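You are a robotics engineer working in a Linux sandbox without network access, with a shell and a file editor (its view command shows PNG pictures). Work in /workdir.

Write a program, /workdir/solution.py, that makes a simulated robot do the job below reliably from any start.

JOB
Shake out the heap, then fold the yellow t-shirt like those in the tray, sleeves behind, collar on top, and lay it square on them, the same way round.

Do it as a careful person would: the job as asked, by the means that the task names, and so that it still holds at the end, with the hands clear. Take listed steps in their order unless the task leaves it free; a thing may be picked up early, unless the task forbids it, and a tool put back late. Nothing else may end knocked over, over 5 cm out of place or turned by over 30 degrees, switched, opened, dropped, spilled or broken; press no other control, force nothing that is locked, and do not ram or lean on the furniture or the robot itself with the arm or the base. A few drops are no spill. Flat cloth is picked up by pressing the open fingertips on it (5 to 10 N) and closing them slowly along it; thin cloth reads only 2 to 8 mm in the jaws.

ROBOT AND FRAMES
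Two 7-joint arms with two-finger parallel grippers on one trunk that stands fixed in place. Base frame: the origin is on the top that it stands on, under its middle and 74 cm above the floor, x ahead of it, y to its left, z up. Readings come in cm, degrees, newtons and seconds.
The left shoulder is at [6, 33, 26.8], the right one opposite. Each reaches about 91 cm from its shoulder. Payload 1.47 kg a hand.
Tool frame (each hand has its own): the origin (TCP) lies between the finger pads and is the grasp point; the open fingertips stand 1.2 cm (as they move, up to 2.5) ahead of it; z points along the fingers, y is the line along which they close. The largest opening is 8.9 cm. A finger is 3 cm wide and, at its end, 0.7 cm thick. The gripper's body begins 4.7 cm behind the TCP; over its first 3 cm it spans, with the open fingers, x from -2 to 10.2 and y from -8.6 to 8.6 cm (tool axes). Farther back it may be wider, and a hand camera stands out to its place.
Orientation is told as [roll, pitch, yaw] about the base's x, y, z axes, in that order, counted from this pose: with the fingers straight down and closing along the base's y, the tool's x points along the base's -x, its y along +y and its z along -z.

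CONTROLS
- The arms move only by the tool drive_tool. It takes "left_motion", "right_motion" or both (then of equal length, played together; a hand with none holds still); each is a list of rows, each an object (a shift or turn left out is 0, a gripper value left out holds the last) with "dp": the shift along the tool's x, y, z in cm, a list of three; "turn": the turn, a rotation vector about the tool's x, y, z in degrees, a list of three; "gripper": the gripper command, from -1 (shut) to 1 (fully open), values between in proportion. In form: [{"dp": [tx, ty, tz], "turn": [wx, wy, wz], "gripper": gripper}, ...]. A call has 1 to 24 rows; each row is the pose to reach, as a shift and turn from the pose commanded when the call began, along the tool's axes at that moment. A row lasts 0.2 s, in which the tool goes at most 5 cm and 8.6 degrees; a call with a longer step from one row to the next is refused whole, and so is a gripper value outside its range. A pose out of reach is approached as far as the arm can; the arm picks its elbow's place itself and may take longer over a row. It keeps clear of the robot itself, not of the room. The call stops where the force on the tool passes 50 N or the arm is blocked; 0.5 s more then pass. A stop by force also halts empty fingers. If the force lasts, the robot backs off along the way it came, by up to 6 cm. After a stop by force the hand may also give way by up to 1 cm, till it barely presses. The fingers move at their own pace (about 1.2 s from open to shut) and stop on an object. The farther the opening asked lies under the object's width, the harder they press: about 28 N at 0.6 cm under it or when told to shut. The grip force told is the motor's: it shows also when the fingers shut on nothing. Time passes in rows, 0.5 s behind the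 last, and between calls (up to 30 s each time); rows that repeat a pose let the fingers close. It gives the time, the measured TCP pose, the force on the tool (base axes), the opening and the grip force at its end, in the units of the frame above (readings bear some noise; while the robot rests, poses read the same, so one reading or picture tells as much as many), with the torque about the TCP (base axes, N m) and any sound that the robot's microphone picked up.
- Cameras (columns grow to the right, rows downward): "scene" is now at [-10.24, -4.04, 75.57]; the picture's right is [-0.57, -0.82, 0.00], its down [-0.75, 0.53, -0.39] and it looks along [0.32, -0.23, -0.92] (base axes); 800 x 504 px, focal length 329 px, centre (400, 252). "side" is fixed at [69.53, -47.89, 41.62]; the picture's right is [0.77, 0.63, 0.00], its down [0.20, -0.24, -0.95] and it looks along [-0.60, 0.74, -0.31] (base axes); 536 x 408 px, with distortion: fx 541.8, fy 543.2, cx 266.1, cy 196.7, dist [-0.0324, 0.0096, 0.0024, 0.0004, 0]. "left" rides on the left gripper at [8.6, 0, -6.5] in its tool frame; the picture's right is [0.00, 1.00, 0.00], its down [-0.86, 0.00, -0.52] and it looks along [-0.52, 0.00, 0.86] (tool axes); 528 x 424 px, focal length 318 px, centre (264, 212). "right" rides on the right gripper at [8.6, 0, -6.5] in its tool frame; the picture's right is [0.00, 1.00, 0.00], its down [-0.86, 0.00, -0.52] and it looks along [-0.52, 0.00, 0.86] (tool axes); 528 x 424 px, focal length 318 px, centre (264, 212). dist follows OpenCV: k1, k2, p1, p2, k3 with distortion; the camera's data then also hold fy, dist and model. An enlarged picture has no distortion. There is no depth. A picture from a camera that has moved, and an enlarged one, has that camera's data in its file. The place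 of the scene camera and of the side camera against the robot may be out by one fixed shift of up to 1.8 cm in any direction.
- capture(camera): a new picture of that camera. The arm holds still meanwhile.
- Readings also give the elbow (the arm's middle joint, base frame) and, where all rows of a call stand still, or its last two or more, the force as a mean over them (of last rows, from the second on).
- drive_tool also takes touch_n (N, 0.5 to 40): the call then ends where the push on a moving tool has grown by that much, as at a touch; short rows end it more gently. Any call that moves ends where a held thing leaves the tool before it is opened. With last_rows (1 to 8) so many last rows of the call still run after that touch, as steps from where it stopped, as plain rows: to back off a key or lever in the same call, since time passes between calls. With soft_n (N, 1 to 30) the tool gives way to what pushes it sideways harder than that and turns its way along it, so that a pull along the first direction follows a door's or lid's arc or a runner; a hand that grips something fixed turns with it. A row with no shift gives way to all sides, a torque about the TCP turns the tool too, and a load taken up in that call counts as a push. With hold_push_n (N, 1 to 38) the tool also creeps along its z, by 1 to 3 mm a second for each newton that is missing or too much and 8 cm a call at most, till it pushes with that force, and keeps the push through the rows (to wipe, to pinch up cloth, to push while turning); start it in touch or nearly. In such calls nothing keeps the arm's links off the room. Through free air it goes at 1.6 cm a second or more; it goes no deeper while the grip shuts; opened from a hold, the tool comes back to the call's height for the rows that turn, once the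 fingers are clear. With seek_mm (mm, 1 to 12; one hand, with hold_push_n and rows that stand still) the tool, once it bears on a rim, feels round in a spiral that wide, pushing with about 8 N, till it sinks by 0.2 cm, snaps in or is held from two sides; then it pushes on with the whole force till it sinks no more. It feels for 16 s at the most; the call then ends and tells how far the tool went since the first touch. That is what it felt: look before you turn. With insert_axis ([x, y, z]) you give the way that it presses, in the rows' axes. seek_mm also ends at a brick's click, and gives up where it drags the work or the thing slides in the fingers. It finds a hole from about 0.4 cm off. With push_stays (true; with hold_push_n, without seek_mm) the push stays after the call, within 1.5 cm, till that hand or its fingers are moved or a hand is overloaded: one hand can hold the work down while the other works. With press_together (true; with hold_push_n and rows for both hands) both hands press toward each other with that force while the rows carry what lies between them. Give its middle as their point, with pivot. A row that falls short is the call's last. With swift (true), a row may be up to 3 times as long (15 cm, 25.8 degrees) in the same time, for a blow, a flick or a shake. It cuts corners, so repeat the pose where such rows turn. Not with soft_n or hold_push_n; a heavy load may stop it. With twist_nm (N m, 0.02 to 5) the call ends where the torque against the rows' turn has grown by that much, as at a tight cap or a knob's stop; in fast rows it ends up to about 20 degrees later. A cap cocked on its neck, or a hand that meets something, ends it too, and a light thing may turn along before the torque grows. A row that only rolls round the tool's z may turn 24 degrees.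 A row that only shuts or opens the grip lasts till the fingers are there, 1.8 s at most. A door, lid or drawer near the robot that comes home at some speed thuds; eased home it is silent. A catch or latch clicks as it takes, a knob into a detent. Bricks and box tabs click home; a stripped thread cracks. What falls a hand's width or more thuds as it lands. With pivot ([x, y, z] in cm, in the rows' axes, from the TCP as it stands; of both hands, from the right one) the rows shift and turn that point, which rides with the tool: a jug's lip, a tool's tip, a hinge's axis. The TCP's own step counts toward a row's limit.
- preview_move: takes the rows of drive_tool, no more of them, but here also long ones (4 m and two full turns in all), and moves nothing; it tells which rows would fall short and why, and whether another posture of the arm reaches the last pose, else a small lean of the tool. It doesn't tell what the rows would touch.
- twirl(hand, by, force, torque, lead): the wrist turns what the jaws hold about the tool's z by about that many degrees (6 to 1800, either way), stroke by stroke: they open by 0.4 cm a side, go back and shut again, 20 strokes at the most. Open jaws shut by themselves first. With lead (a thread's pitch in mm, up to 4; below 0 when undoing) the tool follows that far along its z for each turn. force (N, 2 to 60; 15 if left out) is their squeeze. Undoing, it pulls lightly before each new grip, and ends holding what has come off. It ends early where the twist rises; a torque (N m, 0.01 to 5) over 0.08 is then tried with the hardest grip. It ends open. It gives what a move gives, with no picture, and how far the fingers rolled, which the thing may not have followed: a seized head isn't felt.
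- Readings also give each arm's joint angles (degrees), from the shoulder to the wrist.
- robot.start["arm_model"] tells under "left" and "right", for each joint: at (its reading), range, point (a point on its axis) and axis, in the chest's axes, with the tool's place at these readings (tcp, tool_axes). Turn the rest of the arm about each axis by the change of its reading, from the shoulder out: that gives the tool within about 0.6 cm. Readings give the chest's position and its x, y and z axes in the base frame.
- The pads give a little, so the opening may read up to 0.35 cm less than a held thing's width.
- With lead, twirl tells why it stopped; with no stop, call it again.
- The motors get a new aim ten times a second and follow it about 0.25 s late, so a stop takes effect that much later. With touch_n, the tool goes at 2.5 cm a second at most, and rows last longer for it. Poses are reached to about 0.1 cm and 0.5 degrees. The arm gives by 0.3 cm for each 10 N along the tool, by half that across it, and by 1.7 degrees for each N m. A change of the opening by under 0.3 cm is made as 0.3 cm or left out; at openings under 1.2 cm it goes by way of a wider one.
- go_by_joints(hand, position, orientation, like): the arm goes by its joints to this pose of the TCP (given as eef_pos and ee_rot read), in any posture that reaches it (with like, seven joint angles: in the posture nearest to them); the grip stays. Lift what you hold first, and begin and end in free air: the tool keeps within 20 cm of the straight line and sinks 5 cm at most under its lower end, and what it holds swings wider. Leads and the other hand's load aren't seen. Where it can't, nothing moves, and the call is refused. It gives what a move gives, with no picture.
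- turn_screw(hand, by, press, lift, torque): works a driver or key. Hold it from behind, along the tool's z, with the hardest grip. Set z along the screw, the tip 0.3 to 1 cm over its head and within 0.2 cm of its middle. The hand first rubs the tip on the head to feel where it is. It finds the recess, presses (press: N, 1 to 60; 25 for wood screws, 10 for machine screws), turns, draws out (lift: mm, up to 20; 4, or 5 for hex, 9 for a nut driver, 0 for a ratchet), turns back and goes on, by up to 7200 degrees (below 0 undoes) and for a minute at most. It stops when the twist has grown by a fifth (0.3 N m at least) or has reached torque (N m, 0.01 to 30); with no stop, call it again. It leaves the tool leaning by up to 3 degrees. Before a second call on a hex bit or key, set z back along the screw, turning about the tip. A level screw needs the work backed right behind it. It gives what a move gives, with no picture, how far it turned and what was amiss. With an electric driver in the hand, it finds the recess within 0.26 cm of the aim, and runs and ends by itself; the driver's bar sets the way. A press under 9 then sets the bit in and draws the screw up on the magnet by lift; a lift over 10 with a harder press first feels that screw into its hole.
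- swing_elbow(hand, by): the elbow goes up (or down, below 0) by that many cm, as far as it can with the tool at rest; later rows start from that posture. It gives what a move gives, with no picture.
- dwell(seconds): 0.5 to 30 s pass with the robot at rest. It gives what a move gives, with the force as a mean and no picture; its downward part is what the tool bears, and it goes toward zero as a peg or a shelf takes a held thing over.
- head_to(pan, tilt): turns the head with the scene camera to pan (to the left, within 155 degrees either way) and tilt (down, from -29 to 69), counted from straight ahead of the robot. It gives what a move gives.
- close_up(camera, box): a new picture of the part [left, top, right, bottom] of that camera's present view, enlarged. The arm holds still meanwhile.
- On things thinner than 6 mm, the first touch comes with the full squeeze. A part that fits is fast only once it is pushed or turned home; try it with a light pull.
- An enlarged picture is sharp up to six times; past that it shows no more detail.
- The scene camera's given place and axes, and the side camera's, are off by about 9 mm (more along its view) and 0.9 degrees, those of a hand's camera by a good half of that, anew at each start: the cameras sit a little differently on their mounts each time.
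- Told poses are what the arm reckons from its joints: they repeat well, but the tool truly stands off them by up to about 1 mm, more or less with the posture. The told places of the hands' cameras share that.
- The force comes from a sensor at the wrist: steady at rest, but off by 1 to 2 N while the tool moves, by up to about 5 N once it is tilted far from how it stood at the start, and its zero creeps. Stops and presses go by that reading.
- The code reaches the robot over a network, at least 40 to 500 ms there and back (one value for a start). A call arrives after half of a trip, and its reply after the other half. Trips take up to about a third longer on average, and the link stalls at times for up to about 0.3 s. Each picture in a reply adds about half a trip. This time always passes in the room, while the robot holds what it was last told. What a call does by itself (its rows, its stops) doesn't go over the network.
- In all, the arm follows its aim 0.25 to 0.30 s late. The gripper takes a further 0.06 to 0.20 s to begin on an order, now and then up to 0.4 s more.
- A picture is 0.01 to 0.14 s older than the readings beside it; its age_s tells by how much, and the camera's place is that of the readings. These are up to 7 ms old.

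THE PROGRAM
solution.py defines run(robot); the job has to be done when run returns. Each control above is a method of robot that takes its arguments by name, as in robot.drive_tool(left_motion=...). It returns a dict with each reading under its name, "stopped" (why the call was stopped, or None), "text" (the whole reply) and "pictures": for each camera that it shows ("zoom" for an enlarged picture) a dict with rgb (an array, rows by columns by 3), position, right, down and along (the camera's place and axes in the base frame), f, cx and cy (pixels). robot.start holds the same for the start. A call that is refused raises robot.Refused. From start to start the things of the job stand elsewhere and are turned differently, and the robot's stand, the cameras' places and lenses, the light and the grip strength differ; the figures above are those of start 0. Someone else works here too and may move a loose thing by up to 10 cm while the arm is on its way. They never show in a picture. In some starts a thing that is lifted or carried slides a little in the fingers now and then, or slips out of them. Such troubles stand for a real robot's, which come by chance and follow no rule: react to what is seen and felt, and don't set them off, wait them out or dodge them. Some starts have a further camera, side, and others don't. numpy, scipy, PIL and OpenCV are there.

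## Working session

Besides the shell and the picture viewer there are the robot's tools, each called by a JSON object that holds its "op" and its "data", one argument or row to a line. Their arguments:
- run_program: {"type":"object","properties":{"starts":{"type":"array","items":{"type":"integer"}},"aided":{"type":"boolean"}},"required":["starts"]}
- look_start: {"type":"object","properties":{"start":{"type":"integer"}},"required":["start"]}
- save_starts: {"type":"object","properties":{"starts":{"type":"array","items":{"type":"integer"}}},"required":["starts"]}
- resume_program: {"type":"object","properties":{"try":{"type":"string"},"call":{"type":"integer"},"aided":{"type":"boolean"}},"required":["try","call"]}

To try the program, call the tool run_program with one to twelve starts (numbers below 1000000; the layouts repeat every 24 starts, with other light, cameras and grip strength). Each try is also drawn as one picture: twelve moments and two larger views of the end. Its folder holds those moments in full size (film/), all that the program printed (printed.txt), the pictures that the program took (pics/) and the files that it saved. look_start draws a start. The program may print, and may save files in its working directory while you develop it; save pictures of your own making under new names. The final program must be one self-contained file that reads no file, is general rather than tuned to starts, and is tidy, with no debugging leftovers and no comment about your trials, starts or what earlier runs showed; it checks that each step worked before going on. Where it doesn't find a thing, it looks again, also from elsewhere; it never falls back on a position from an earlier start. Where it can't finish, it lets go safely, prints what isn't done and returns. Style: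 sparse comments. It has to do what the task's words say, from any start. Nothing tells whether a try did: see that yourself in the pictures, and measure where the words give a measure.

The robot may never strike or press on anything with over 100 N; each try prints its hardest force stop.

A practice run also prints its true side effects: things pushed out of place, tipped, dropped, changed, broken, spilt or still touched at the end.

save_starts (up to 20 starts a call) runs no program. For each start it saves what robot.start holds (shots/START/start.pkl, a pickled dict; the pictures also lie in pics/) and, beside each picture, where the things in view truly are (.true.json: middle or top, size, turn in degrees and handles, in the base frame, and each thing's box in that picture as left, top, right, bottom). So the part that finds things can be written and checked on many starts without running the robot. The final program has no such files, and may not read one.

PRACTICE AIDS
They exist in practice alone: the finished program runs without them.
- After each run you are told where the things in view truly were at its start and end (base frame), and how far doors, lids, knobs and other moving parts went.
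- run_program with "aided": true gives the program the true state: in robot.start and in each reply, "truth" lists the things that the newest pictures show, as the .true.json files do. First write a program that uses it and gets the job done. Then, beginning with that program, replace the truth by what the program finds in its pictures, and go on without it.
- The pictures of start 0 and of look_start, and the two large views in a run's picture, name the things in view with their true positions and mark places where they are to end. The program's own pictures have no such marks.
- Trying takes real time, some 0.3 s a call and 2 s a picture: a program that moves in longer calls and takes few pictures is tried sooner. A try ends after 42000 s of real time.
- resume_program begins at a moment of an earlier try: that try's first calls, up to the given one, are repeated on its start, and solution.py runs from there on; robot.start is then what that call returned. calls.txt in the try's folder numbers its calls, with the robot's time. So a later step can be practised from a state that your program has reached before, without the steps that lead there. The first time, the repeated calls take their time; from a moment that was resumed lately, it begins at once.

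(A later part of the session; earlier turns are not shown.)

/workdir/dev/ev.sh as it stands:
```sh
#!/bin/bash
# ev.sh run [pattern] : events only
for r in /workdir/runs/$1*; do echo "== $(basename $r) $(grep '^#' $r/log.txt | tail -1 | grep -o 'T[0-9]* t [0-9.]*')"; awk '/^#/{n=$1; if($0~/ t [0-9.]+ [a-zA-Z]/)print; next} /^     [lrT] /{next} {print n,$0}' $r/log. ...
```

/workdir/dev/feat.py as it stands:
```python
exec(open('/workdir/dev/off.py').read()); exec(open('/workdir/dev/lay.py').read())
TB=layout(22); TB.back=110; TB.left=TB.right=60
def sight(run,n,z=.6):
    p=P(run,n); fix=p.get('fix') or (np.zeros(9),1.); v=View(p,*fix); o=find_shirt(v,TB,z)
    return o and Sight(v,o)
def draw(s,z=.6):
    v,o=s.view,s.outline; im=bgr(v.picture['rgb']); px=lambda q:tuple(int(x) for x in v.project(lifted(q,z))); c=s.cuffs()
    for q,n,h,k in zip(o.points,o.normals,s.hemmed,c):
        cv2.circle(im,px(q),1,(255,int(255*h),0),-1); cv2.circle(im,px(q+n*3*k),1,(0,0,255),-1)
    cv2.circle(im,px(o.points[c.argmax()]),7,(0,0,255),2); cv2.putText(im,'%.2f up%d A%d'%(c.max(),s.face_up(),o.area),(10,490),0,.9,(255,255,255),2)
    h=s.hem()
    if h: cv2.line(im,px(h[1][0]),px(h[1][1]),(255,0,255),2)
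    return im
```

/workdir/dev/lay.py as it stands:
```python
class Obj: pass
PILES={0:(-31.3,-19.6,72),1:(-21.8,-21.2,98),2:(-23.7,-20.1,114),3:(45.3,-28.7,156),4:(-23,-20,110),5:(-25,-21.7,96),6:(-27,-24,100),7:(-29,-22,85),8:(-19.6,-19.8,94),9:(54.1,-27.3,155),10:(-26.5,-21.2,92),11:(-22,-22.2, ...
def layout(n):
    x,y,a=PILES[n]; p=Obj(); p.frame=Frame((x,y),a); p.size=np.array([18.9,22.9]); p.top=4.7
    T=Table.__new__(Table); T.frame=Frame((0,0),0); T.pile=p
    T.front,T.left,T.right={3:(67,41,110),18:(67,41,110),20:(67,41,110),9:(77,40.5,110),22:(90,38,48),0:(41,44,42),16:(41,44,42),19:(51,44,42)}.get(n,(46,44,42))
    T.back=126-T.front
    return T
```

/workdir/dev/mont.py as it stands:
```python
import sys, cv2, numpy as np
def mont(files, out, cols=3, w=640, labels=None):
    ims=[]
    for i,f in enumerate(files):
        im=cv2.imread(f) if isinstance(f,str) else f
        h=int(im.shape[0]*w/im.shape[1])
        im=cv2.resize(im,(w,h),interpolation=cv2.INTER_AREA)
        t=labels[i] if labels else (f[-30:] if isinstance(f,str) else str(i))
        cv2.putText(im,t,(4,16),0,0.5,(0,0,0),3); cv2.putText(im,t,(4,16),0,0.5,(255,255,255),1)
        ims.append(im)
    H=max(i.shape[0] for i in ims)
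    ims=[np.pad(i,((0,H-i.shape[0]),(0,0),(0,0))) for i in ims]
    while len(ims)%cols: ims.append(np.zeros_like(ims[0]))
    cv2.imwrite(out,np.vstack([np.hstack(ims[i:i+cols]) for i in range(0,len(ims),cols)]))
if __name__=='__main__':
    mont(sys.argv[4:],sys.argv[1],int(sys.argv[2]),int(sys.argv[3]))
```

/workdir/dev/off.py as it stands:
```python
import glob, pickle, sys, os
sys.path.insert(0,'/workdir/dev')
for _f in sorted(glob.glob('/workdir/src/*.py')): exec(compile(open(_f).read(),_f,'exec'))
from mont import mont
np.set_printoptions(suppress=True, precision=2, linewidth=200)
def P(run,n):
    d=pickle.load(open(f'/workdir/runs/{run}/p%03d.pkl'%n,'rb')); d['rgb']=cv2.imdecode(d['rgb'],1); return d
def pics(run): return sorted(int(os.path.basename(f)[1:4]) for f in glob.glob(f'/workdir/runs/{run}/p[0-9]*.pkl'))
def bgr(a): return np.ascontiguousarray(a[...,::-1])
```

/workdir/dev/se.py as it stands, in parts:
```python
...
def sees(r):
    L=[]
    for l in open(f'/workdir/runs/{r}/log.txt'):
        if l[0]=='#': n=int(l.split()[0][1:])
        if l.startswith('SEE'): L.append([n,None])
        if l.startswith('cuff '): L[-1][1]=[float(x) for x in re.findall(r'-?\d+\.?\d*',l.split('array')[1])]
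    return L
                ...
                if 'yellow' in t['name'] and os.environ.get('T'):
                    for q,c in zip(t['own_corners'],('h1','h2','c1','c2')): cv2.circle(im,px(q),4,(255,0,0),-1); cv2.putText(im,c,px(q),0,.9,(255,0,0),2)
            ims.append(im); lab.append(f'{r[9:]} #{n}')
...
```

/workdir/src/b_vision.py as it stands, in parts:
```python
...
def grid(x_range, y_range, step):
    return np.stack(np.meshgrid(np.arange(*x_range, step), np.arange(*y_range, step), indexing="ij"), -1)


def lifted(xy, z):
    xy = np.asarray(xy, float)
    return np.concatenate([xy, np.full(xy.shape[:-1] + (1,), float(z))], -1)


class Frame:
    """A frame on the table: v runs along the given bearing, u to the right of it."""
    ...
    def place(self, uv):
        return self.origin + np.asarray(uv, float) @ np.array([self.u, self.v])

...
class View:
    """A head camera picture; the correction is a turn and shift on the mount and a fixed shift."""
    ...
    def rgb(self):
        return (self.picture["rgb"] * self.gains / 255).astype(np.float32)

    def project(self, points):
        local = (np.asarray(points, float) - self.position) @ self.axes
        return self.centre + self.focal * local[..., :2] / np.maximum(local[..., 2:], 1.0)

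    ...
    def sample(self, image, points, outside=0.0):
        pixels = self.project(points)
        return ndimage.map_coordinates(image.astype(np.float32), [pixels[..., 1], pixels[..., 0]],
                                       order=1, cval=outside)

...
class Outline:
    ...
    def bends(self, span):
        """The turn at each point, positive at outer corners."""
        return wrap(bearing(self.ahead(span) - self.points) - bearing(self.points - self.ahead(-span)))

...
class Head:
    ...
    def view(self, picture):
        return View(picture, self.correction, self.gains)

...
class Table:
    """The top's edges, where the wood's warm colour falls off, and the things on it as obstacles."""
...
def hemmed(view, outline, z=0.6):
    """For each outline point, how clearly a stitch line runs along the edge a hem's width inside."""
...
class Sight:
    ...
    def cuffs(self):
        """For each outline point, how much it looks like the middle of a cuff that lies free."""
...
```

View /workdir/view/a.jpg

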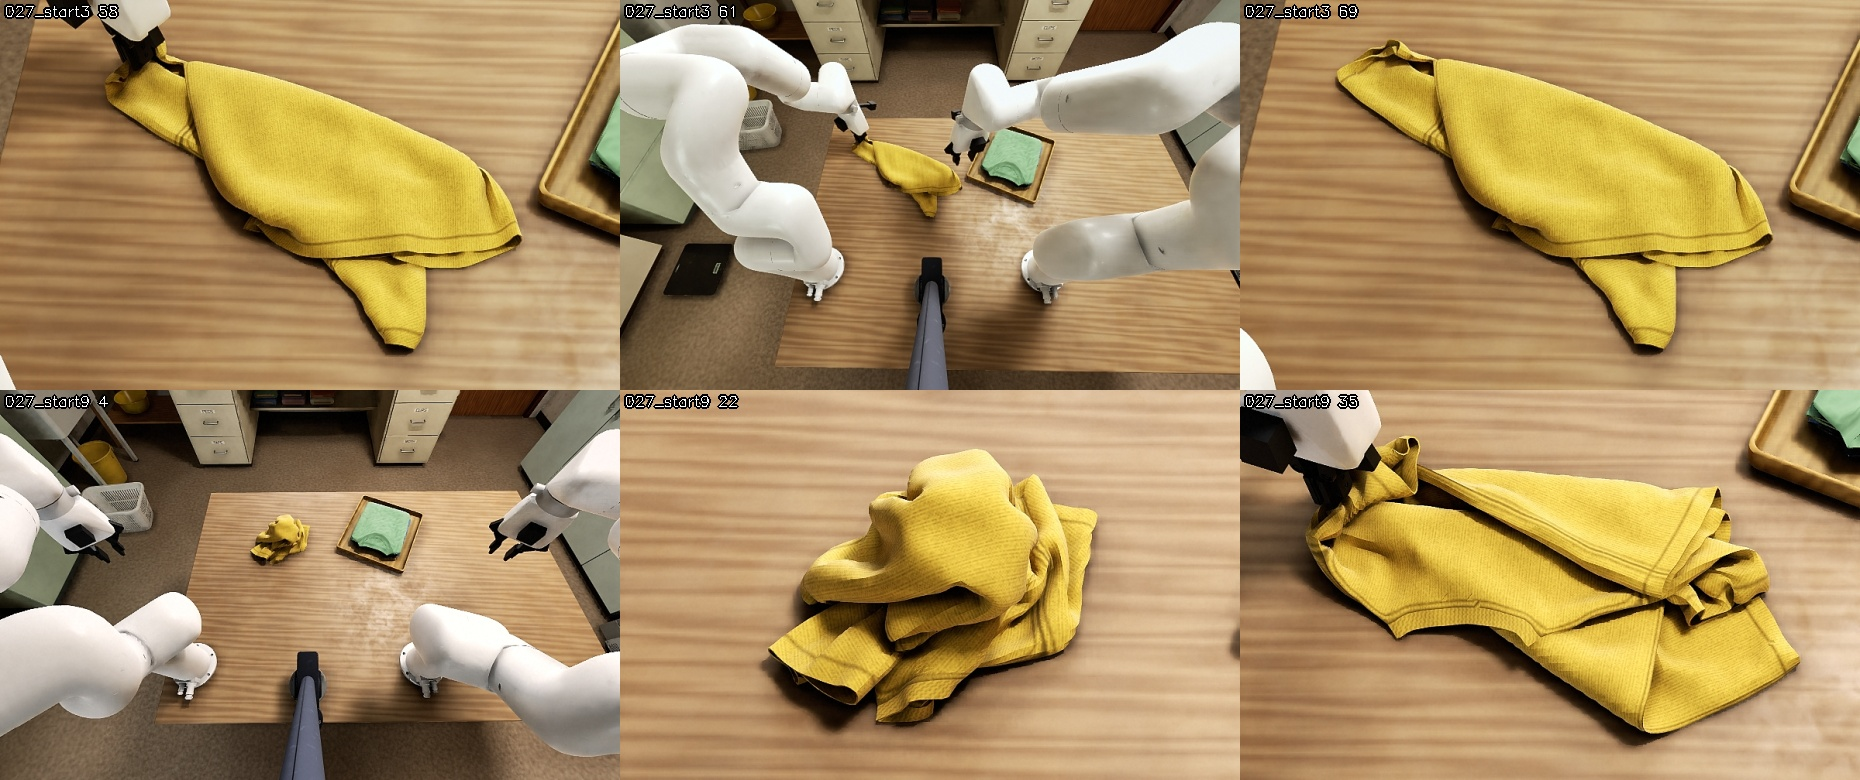

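```bash
cd /workdir; cat > /tmp/t.py <<'E'
exec(open('/workdir/dev/off.py').read())
ims=[]
for r in sorted(glob.glob('runs/027*')):
    n=pics(r[5:]); p=P(r[5:],n[0]); v=View(p,np.zeros(9),P(r[5:],n[1])['fix'][1]); rgb=cv2.GaussianBlur(v.rgb,(0,0),1)
    w=np.log(np.maximum(rgb[...,0]-rgb[...,2],.04)); t=Table(v); print(r,t.frame.angle,t.front,t.left,t.right,v.gains)
    if r[-2:] in('t9','20','22','t0'): ims+= [bgr(p['rgb']),cv2.applyColorMap(np.clip((w+3.2)*110,0,255).astype(np.uint8),cv2.COLORMAP_JET)]
mont(ims,'view/a.jpg',4,460,['']*8)
E
python3 /tmp/t.py
```

```text
runs/027_start0 0.0 40.5 45.0 41.0 [0.98 1.   1.01]
runs/027_start1 0.0 46.0 45.5 41.5 [0.95 1.   1.06]
runs/027_start12 0.0 46.0 44.5 40.5 [1.01 1.   1.  ]
runs/027_start14 -1.0 47.0 43.5 42.0 [0.93 0.99 1.09]
runs/027_start19 0.0 49.0 47.0 39.0 [0.95 0.99 1.07]
runs/027_start2 -1.0 46.0 45.5 40.5 [0.98 1.   1.03]
runs/027_start20 -1.0 70.5 41.5 95.0 [1.   1.   0.99]
runs/027_start22 -1.0 97.0 40.5 49.0 [0.93 1.02 1.06]
runs/027_start3 2.0 70.5 39.5 110.0 [1.01 0.99 1.  ]
runs/027_start4 0.0 46.5 44.5 42.5 [0.97 0.99 1.04]
runs/027_start7 1.0 44.5 43.0 41.5 [0.99 0.99 1.01]
runs/027_start9 -30.0 110.0 110.0 110.0 [0.99 1.   1.01]
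```

View /workdir/view/a.jpg

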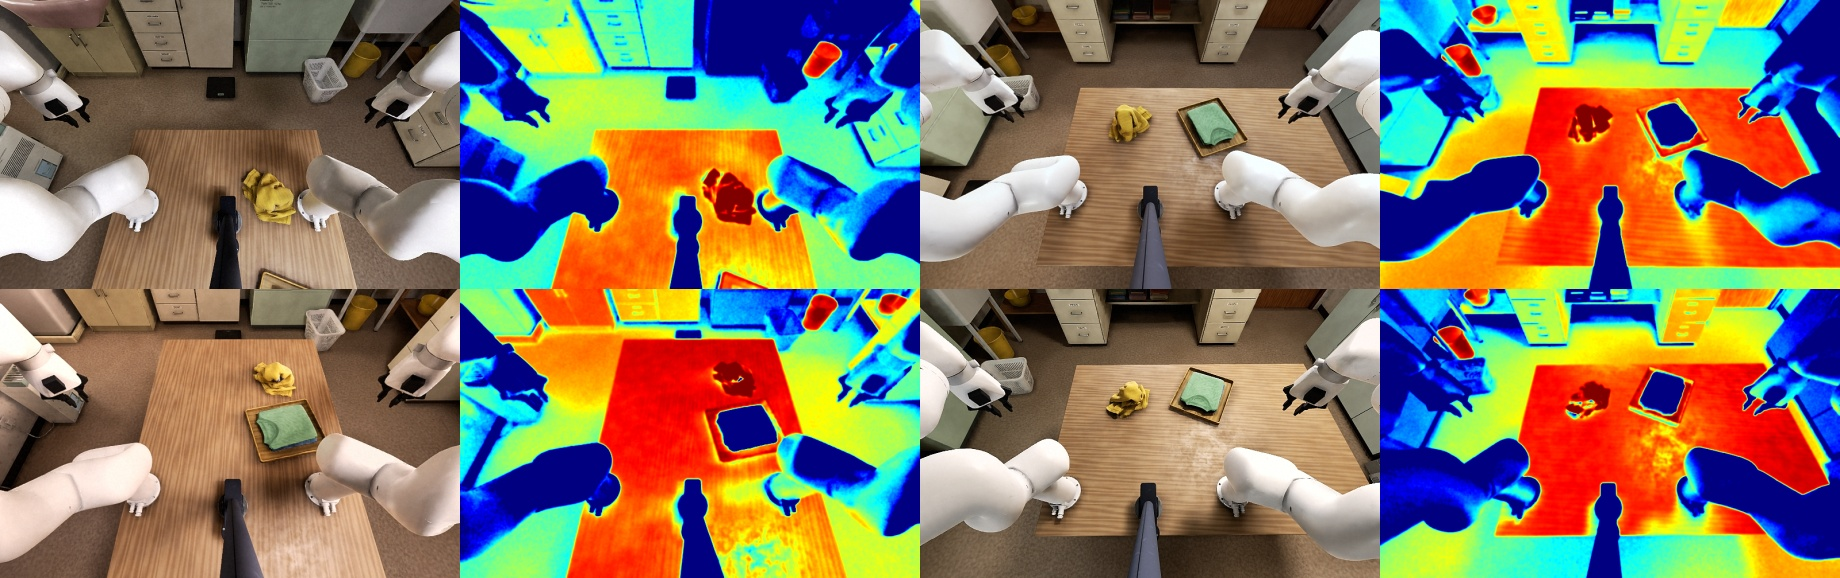

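```bash
cd /workdir; cat > /tmp/t.py <<'E'
exec(open('/workdir/dev/off.py').read())
for r in sorted(glob.glob('runs/027*')):
    n=pics(r[5:]); p=P(r[5:],n[0]); v=View(p,np.zeros(9),P(r[5:],n[1])['fix'][1]); rgb=cv2.GaussianBlur(v.rgb,(0,0),1)
    w=np.log(np.maximum(rgb[...,0]-rgb[...,2],.04)); o=[]
    for ang,span in((0,(-28,28)),(90,(24,39)),(-90,(-39,-24))):
        lines = Frame((0, 0), ang).place(grid(span, (25, 110), 0.5)); values = v.sample(w, lifted(lines, 0), np.nan)
        for k in (np.array([1, 2, 3, 4, 0, -4, -3, -2, -1]) / 10,np.r_[1,1,1,1,1,.7,.3,0,-.3,-.7,-1,-1,-1,-1,-1]/6):
            drop=np.percentile(np.nan_to_num(ndimage.correlate1d(values,k,axis=1)),35,axis=0)
            f=np.flatnonzero((drop > 0.07) & (drop == ndimage.maximum_filter1d(drop, 21))); o.append(' '.join('%.0f:%.2f'%(25+i/2,drop[i]) for i in f[:2]))
    print(r[9:],' | '.join(o))
E
python3 /tmp/t.py
```

```text
start0 40:0.53 80:0.15 | 40:0.60 80:0.28 | 38:0.09 45:0.24 | 28:0.07 44:0.27 | 41:0.75 77:0.72 | 41:0.81 76:0.72
start1 46:0.58 83:0.08 | 46:0.65 85:0.15 | 46:0.43 74:0.10 | 46:0.47 73:0.10 | 42:0.33 78:0.83 | 42:0.37 77:0.87
start12 46:0.53 82:0.19 | 46:0.56 82:0.31 | 44:0.32 86:0.08 | 44:0.35 84:0.11 | 40:0.38 78:0.95 | 40:0.42 76:0.94
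start14 47:0.39 83:0.19 | 47:0.44 83:0.38 | 70:0.08 | 40:0.16 71:0.10 | 42:0.49 79:0.54 | 42:0.57 78:0.64
start19 49:0.63 83:0.14 | 49:0.74 84:0.30 | 46:0.61 90:0.31 | 46:0.71 72:0.10 | 39:0.43 76:0.84 | 39:0.49 74:0.80
start2 46:0.32 84:0.24 | 46:0.35 84:0.43 | 45:0.31 72:0.10 | 45:0.34 72:0.13 | 41:0.46 77:0.48 | 40:0.53 76:0.61
start20 70:0.29 | 70:0.39 95:0.09 | 41:0.31 82:0.85 | 41:0.34 80:1.11 | 90:0.76 96:0.76 | 95:0.98
start22 97:0.55 108:0.14 | 97:0.77 107:0.18 | 40:0.67 84:0.68 | 40:0.76 84:0.79 | 49:0.20 | 48:0.49 94:0.09
start3 70:0.29 | 70:0.36 91:0.07 | 41:0.47 81:0.73 | 41:0.50 80:1.03 | 26:0.18 99:1.06 | 98:1.28
start4 46:0.50 84:0.15 | 46:0.55 83:0.27 | 44:0.36 86:0.10 | 44:0.38 72:0.10 | 42:0.47 80:0.82 | 43:0.55 78:0.87
start7 44:0.50 82:0.23 | 44:0.54 80:0.42 | 44:0.45 | 44:0.49 | 41:0.58 78:0.59 | 41:0.61 76:0.77
start9 78:0.11 | 78:0.14 | 42:0.55 82:0.63 | 42:0.66 81:0.96 | 94:1.14 | 94:1.38
```

```bash
cd /workdir; cat > /tmp/t.py <<'E'
exec(open('/workdir/dev/off.py').read())
import re
for r in sorted(glob.glob('runs/027*')):
    n=pics(r[5:]); g=P(r[5:],n[1])['fix'][1]; o=[]
    m=re.search(r'#(\d+) [^#]*\ntable',open(r+'/log.txt').read()); back=[k for k in n if k<=int(m[1])]
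    for ang,span,near in((0,(-28,28),25),(90,(24,39),36),(-90,(-39,-24),36),(180,(-20,20),55)):
        p=P(r[5:],n[0] if ang<180 else back[-3]); v=View(p,np.zeros(9),g); rgb=cv2.GaussianBlur(v.rgb,(0,0),1)
        for w in np.log(np.maximum(rgb[...,0]-rgb[...,2],.04)),np.log(rgb[...,0]+.02):
            lines = Frame((0, 0), ang).place(grid(span, (near, 110), 0.5)); values = v.sample(w, lifted(lines, 0), np.nan)
            k=np.r_[1,1,1,1,1,.7,.3,0,-.3,-.7,-1,-1,-1,-1,-1]/6
            drop=np.percentile(np.nan_to_num(ndimage.correlate1d(values,k,axis=1)),45,axis=0)
            f=np.flatnonzero((drop > 0.07) & (drop == ndimage.maximum_filter1d(drop, 21))); o.append(' '.join('%.0f:%.2f'%(near+i/2,drop[i]) for i in f[:2]))
        o[-1]+=' ||'
    print(r[9:],' | '.join(o))
E
python3 /tmp/t.py
```

```text
start0 40:0.63 78:0.43 | 40:0.43 56:0.08 || | 45:0.32 80:0.08 | 38:0.13 44:0.15 || | 41:0.82 76:0.74 | 42:0.41 76:1.03 || | 90:0.53 104:0.57 | 90:0.36 106:0.40 ||
start1 46:0.67 84:0.28 | 46:0.38 84:0.38 || | 46:0.55 74:0.15 | 46:0.17 89:0.27 || | 42:0.37 77:0.88 | 42:0.20 76:1.02 || | 86:0.41 102:0.69 | 86:0.32 104:0.40 ||
start12 46:0.59 82:0.44 | 46:0.39 83:0.46 || | 44:0.37 84:0.16 | 44:0.19 || | 40:0.42 76:0.95 | 41:0.08 76:1.19 || | 83:0.37 100:0.80 | 83:0.29 102:0.41 ||
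start14 47:0.45 82:0.44 | 46:0.16 82:0.60 || | 42:0.31 72:0.27 |  || | 42:0.58 78:0.66 | 43:0.29 78:0.87 || | 84:0.48 100:0.54 | 84:0.31 101:0.51 ||
start19 49:0.76 83:0.46 | 48:0.50 82:0.25 || | 46:0.72 74:0.18 | 46:0.48 72:0.11 || | 39:0.50 74:0.81 | 40:0.18 74:0.97 || | 80:0.36 96:1.14 | 80:0.33 94:0.39 ||
start2 46:0.36 84:0.47 | 46:0.07 84:0.63 || | 45:0.35 70:0.17 | 40:0.07 || | 40:0.53 76:0.62 | 41:0.35 76:0.80 || | 86:0.57 102:0.58 | 86:0.38 104:0.41 ||
start20 70:0.41 96:0.10 | 70:0.63 96:0.11 || | 41:0.35 80:1.12 | 41:0.13 80:0.87 || | 96:0.99 | 94:1.32 || |  |  ||
start22 97:0.79 106:0.29 | 97:0.65 106:0.33 || | 40:0.77 84:0.83 | 39:0.60 84:1.60 || | 50:0.55 95:0.09 | 38:0.41 50:0.28 || |  |  ||
start3 70:0.40 94:0.09 | 32:0.09 70:0.44 || | 40:0.52 80:1.04 | 41:0.32 80:0.91 || | 40:0.08 98:1.28 | 98:1.63 || |  |  ||
start4 46:0.57 83:0.41 | 46:0.22 84:0.52 || | 44:0.41 71:0.12 | 38:0.15 86:0.15 || | 43:0.55 78:0.87 | 43:0.37 78:1.00 || | 86:0.46 102:0.76 | 86:0.37 104:0.39 ||
start7 44:0.56 80:0.56 | 44:0.29 81:0.52 || | 44:0.49 77:0.07 | 44:0.15 || | 41:0.63 76:0.79 | 41:0.10 76:1.09 || | 84:0.72 98:0.53 | 83:0.39 101:0.45 ||
start9 78:0.18 | 41:0.20 78:0.53 || | 42:0.72 81:0.96 | 42:0.33 80:0.92 || | 94:1.38 | 93:1.68 || |  |  ||
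```

```bash
cd /workdir; cat > /tmp/t.py <<'E'
__name__='x'
exec(open('/workdir/dev/feat.py').read()); exec(open('/workdir/dev/se.py').read())
ims=[];lab=[]
for r in sorted(glob.glob('runs/027*')):
    r=r[5:]; L=sees(r); rear=open(f'runs/{r}/log.txt').read().count('calib')>1
    n=L[1 if rear else 0][0]; s=sight(r,n); ims.append(draw(s)[:,130:670]); lab.append(f'{r[9:]} {s.cuffs().max():.2f}')
mont(ims,'view/a.jpg',4,450,lab)
E
python3 /tmp/t.py
```

```text
(no output)
```

View /workdir/view/a.jpg

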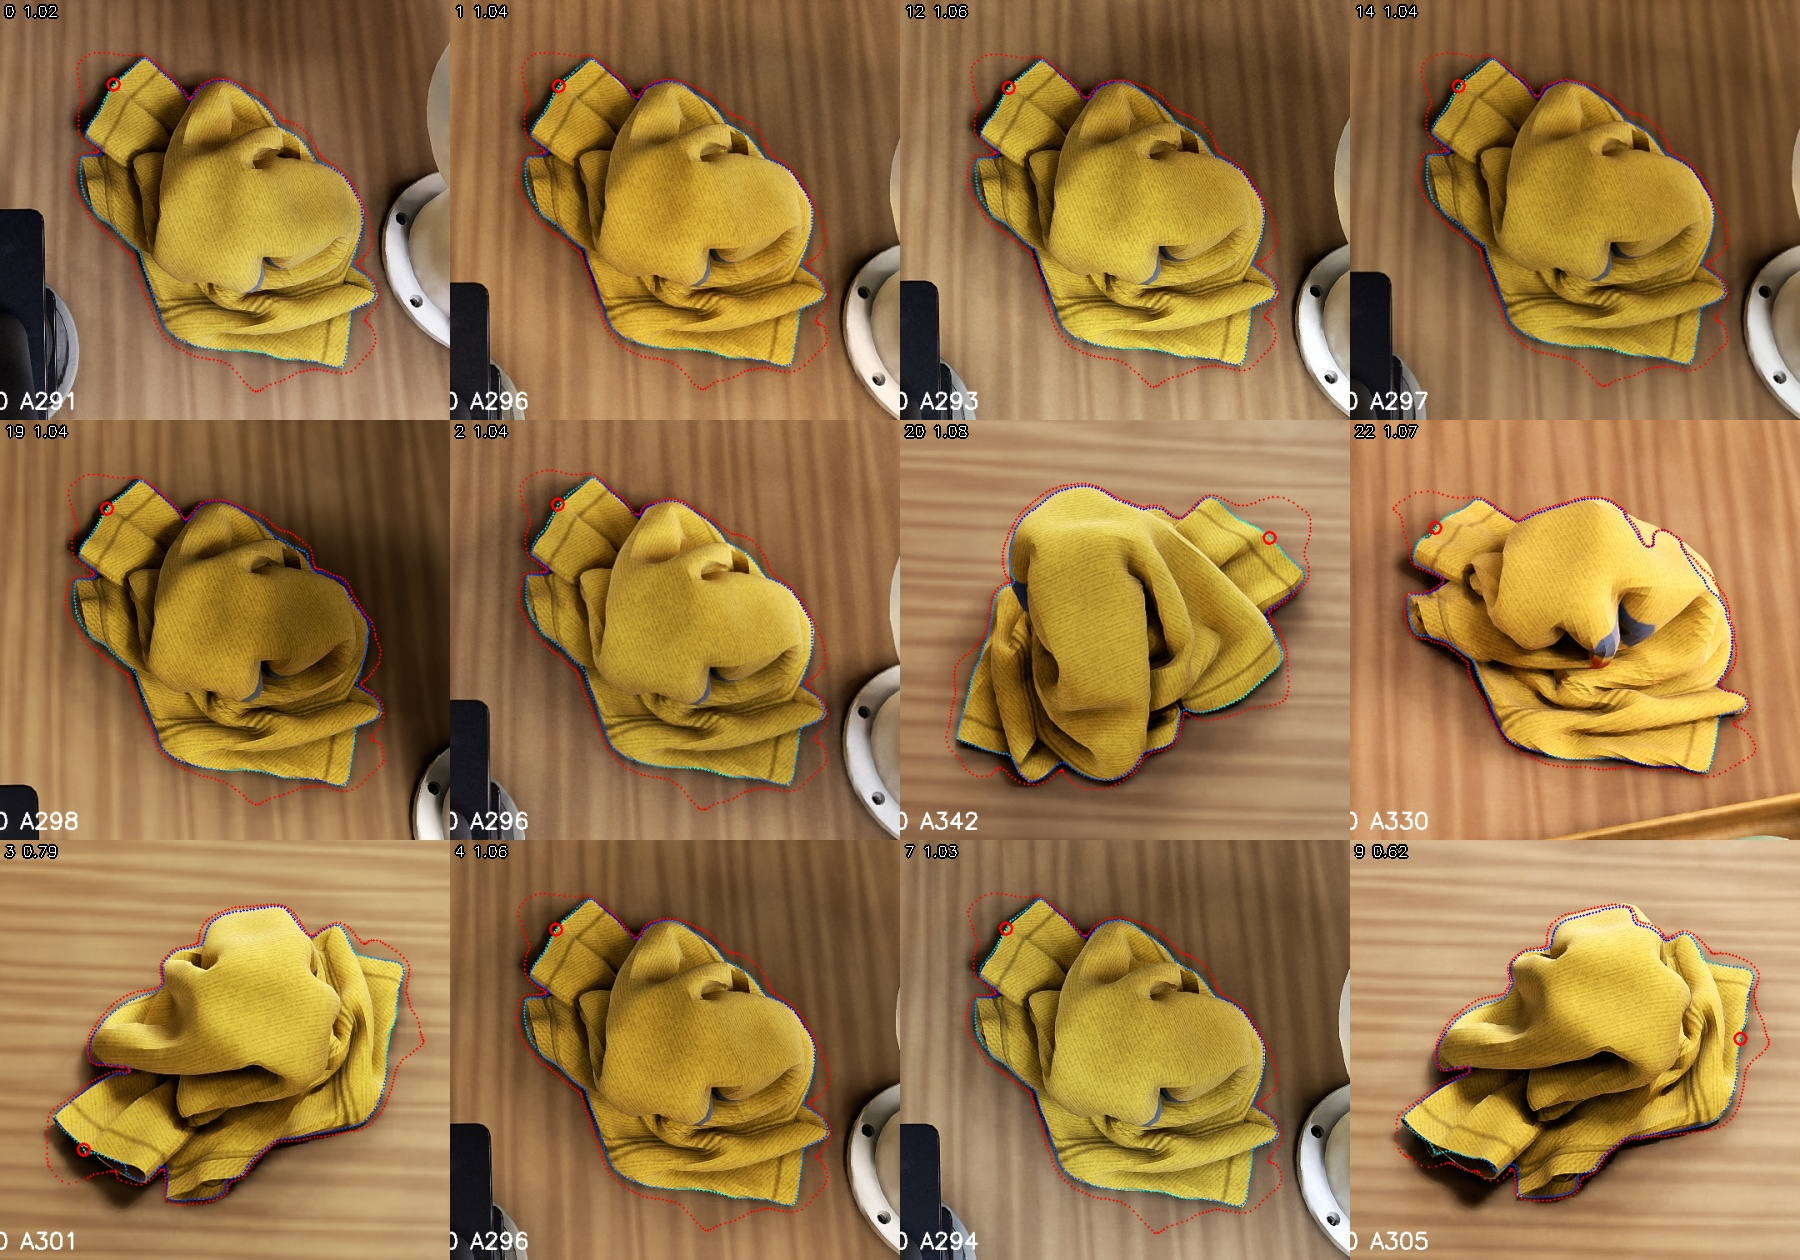

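```bash
cd /workdir; cat > /tmp/t.py <<'E'
__name__='x'
exec(open('/workdir/dev/feat.py').read()); exec(open('/workdir/dev/se.py').read())
s=sight('027_start9',22); o=s.outline; c=s.cuffs()
i=o.tree.query((44,17.5))[1]
for k in list(range(i-16,i+17,3))+[c.argmax()]: k%=len(c); print(o.points[k],'%.2f'%c[k],'h %.2f'%s.hemmed[k],'b %.0f'%o.bends(2.)[k],'b3 %.0f'%o.bends(3.)[k])
ims=[];lab=[]
for r in sorted(glob.glob('runs/027*')):
    r=r[5:]; L=sees(r); rear=open(f'runs/{r}/log.txt').read().count('calib')>1
    n=L[2 if rear else 1][0]; s=sight(r,n); im=draw(s)
    for t in P(r,n)['truth']:
        if 'yellow' in t['name']:
            for q,c in zip(t['own_corners'],('h1','h2','c1','c2')): cv2.putText(im,c,tuple(int(x) for x in s.view.project(q)),0,.9,(255,0,0),2)
    ims.append(im); lab.append(f'{r[9:]} {s.cuffs().max():.2f}')
mont(ims,'view/a.jpg',3,600,lab)
E
python3 /tmp/t.py
```

```text
[45.56 20.15] 0.36 h 0.57 b 43 b3 60
[45.06 19.64] 0.51 h 0.62 b 8 b3 48
[44.65 19.07] 0.53 h 0.76 b 13 b3 30
[44.09 18.68] 0.44 h 0.86 b 34 b3 33
[43.79 18.27] 0.32 h 0.86 b 37 b3 34
[43.94 17.68] 0.29 h 0.81 b 7 b3 11
[43.72 17.05] 0.26 h 0.76 b -10 b3 -4
[43.5  16.44] 0.31 h 0.67 b -16 b3 -5
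[43.38 15.75] 0.32 h 0.62 b -15 b3 -3
[43.06 15.15] 0.31 h 0.48 b 15 b3 -3
[42.52 14.81] 0.26 h 0.43 b 37 b3 -4
[52.44  0.07] 0.62 h 0.67 b -8 b3 -5
```

View /workdir/view/a.jpg

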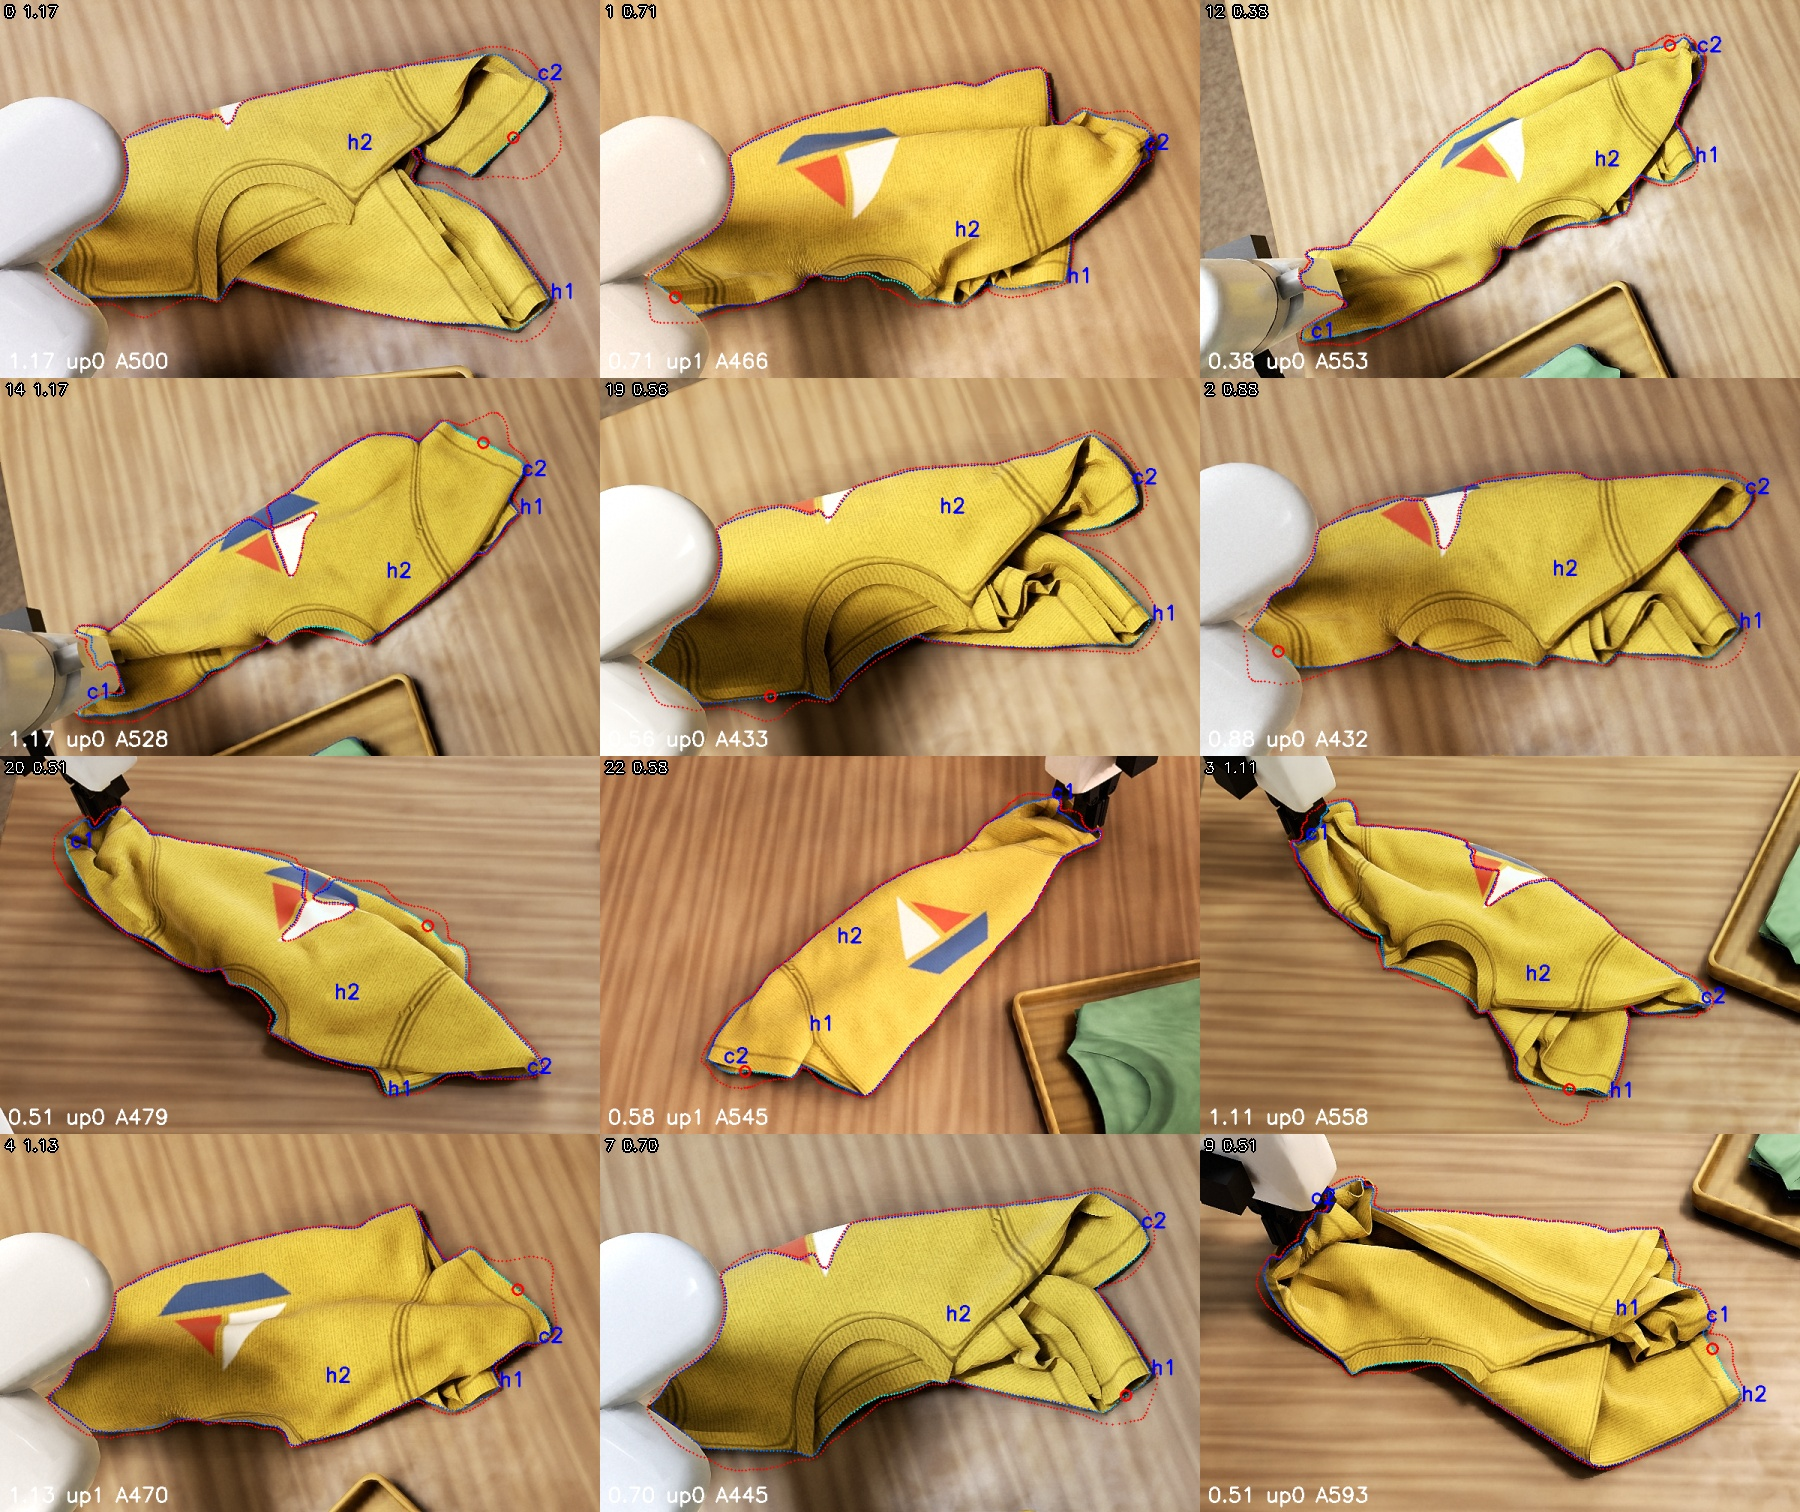

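```bash
cd /workdir; for s in 0 1; do grep -B12 -A3 "^#.*blocked" runs/027_start$s/log.txt | grep -v "^     T\|capture" | cut -c1-200; done; dev/ev.sh 027_start2 "side|fit|take|flat" | head -24; dev/ev.sh 027_start14 "side|fit|take|flat" | head -24
```

```text
#126 close_up [] {'camera': 'scene', 'box': [270, 178, 556, 358]} T4159 t None  
SEE
cuff right 1.167791802944052 (array([-30.3,   9.5]), array([ 0.1, -1. ]))
#127 preview_move [9] {} T4175 t None  every row is in reach
take margin 2.9203238487243652 {'r': array([-30.3,   9.3,   3.1,   5.2,   0.4,  -4. ,   4.3])}
#128 drive_tool [12] {'swift': True} T4289 t 206.1  
     r [-30.17, 9.23, 13.93] [-4.0, 0.1, -174.8] [0.1, -0.2, 0.2] 4.37 0.1 [116  20  17 108 -11  50 133]
#130 drive_tool [4] {'swift': True} T4347 t 208.7  
     r [-30.29, 9.25, 3.04] [-3.8, 0.1, -174.8] [0.0, -0.3, 0.1] 4.37 0.0 [140  31  -9 111   4  35 124]
#132 drive_tool [8] {'hold_push_n': 6} T4389 t 210.5 stopped in row 4 (right hand): the arm was blocked (arm near the robot's body); the commanded pose is now the measured one 
     r [-30.33, 9.31, 2.64] [-3.9, 0.1, -174.8] [-0.2, 0.4, 0.9] 2.83 0.7 [140  32  -9 111   4  35 124]
     ! stops so far: 1
     ! stopped in row 4 (right hand): the arm was blocked (arm near the robot's body); the commanded pose is now the measured one
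#123 close_up [] {'camera': 'scene', 'box': [227, 165, 555, 371]} T4049 t None  
SEE
cuff right 1.097700562791769 (array([-30.7,   4.4]), array([ 0.2, -1. ]))
#124 preview_move [9] {} T4064 t None  every row is in reach
take margin 4.627227306365967 {'r': array([-30.7,   4.2,   3.1,  14.1,   1. ,  -3.9,   4.3])}
#125 drive_tool [12] {'swift': True} T4172 t 208.7  
     r [-30.72, 4.29, 14.15] [-4.1, 0.2, -165.8] [-0.4, 0.0, -0.4] 4.28 0.1 [105  16  32 116 -14  48 131]
#127 drive_tool [4] {'swift': True} T4235 t 211.1  
     r [-30.68, 4.17, 3.02] [-4.0, 0.0, -165.8] [-0.3, 0.0, -0.4] 4.28 0.0 [127  26   8 120 -11  32 129]
#129 drive_tool [8] {'hold_push_n': 6} T4305 t 213.5 stopped in row 7 (right hand): the arm was blocked (arm near the robot's body); the commanded pose is now the measured one 
     r [-31.05, 5.35, 2.75] [-4.1, -0.3, -165.9] [-0.4, 0.4, 0.8] 0.47 2.0 [131  27   4 118  -7  32 126]
     ! stops so far: 1
     ! stopped in row 7 (right hand): the arm was blocked (arm near the robot's body); the commanded pose is now the measured one
== 027_start2 T4271 t 237.4
#49 take margin 0.47 {'r': ([ 23.9, -8.1, 3.1, -37. , 2.4, 3.2, 4.3])}
#60 take margin 7.35 {'l': ([ -41.9, 4. , 3.1, -250.6, 3.8, 1.3, 4.3])}
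#78 take margin 8.28 {'l': ([ -43.4, 25.7, 3.1, -169.9, -0.7, 3.9, 4.3])}
#97 take margin 2.20 {'r': ([-35.2, 5.4, 3.1, 106.5, 3.8, 1.1, 4.3]), 'l': ([-42.6, 31.1, 3.1, -73.5, 3.8, 1.1, 4.3])}
#111 flat [-30.9 19.2] 197.85 0.22 0.99 [24.31, 19.19] False
#111 STAGE fold_sides
#113 fit [-30.9 19.2] 198.31 0.16 0.52 [[16.1, 16.2, 24.1, 24.1], [16.3, 16.3, 19.4, 19.1]]
#114 take margin 2.73 {'r': ([-50.8, -9.8, 3.1, 72.2, 3.8, -1.2, 3.6]), 'l': ([ -29.1, 2.5, 3.1, -161.7, 1.3, -3.8, 4.1])}
#119 side -1 [([-20.1, 29.5]), ([-14.2, 3.5])] [-28.1 10.6]
#123 STAGE fold_sides
#125 fit [-27.8 11.8] 196.22 0.27 1.06 [[10.7, 10.5, 9.9, 10.5], [16.1, 16.0, 20.5, 20.1]]
#127 take margin -0.96 {'l': ([ -61.4, 24.3, 3. , -161.1, 1. , 15.2, 3.6]), 'r': ([-35.8, 26. , 3.1, 196.2, -3.1, -7.4, 4.1])}
#132 side 1 [([19., 29.]), ([14. , 3.5])] [-27.8 11.8]
#136 STAGE fold_sides
#138 fit [-27.5 10.8] 195.11 0.25 1.11 [[9.4, 9.5, 9.4, 10.2], [11.2, 10.5, 9.7, 9.4]]
#139 take margin 5.95 {'l': ([ -33.8, 20.8, 3.1, -164.9, -1. , 3.9, 4.1])}
#144 side 1 [([9.1, 3.5])] [-27.5 10.8]
#148 STAGE fold_sides
#150 fit [-27.5 11.9] 196.90 0.18 0.76 [[9.3, 9.4, 9.5, 10.0], [11.5, 10.7, 9.8, 9.5]]
#151 take margin 6.09 {'l': ([ -34.2, 22. , 3.1, -163.1, -1.2, 3.8, 4.1])}
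#156 side 1 [([9.5, 3.5])] [-27.5 11.9]
#160 STAGE fold_sides
#162 fit [-27.4 12.6] 197.79 0.17 0.77 [[9.2, 9.3, 9.4, 10.0], [11.6, 10.8, 9.8, 9.5]]
== 027_start14 T4425 t 309.2
#53 take margin 0.94 {'r': ([ 23.9, -8.1, 3.1, -37. , 2.4, 3.2, 4.3])}
#64 take margin 8.75 {'l': ([ -48. , 4.3, 3.1, -140.6, -2.5, 3.1, 4.3])}
#84 take margin 2.19 {'r': ([-29.3, 0.2, 3.1, 89.6, 4. , -0. , 4.3]), 'l': ([ -28.9, 26.7, 3.1, -270.4, 4. , -0. , 4.3])}
#100 flat [-22.1 13.8] 180.81 0.27 1.18 [20.59, 18.11] False
#100 STAGE fold_sides
#102 fit [-22. 13.8] 181.13 0.25 0.98 [[16.4, 15.9, 20.5, 20.3], [16.1, 16.1, 18.2, 18.1]]
#103 take margin 2.77 {'r': ([-50.8, -7.7, 3.1, 178. , -0.1, -4. , 3.6]), 'l': ([-25.2, -3. , 3.1, 1.1, 0.1, -4. , 4.1])}
#108 side -1 [([-18.9, 29.1]), ([-14.5, 3.5])] [-21.9 4.5]
#112 STAGE fold_sides
#114 fit [-20. 6.7] 179.02 0.16 0.61 [[11.8, 12.2, 12.4, 12.5], [15.8, 16.1, 19.4, 19.5]]
#115 take margin 2.65 {'l': ([ -52.6, -5.9, 3.1, -179.9, 9. , -4. , 3.6]), 'r': ([-23.7, -5.4, 3.1, -1. , -0.1, -4. , 4.1])}
#120 side -1 [([-11.1, 32.8]), ([-9.9, 3.5])] [-20. 6.7]
#124 STAGE fold_sides
#126 fit [-19.9 6.5] 178.87 0.17 0.66 [[11.6, 12.4, 12.1, 11.4], [15.9, 16.0, 19.4, 19.6]]
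#127 take margin 2.20 {'l': ([-44.3, -5.6, 3.1, -3.9, -0.3, -4. , 3.6]), 'r': ([-23.6, -5.2, 3.1, -1.1, -0.1, -4. , 4.1])}
#132 side -1 [([-10.7, 24.1]), ([-9.6, 3.5])] [-19.9 6.5]
#136 STAGE fold_sides
#138 fit [-19.8 6.1] 178.44 0.20 0.64 [[11.7, 11.8, 11.5, 11.5], [15.8, 16.0, 19.4, 19.6]]
#139 take margin 3.85 {'l': ([-47.6, -5.2, 3.1, -0.1, -0. , -4. , 3.6]), 'r': ([-23.6, -5.7, 3.1, -1.6, -0.1, -4. , 4.1])}
#144 side -1 [([-10.1, 27.5]), ([-9.7, 3.5])] [-19.8 6.1]
#148 STAGE fold_sides
#150 fit [-19.7 6.2] 178.67 0.17 0.62 [[11.7, 12.0, 11.6, 11.5], [15.8, 16.0, 19.4, 19.6]]
#151 take margin 2.52 {'l': ([-44.1, -5.4, 3.1, -4.8, -0.3, -4. , 3.6]), 'r': ([-23.5, -5.7, 3.1, -1.3, -0.1, -4. , 4.1])}
```

```bash
cd /workdir; python3 dev/se.py 4 460 027_start14:3:7 027_start22:2:6 027_start20:2:6 027_start12:3:5 027_start3:2 027_start4:3
```

```text
16
```

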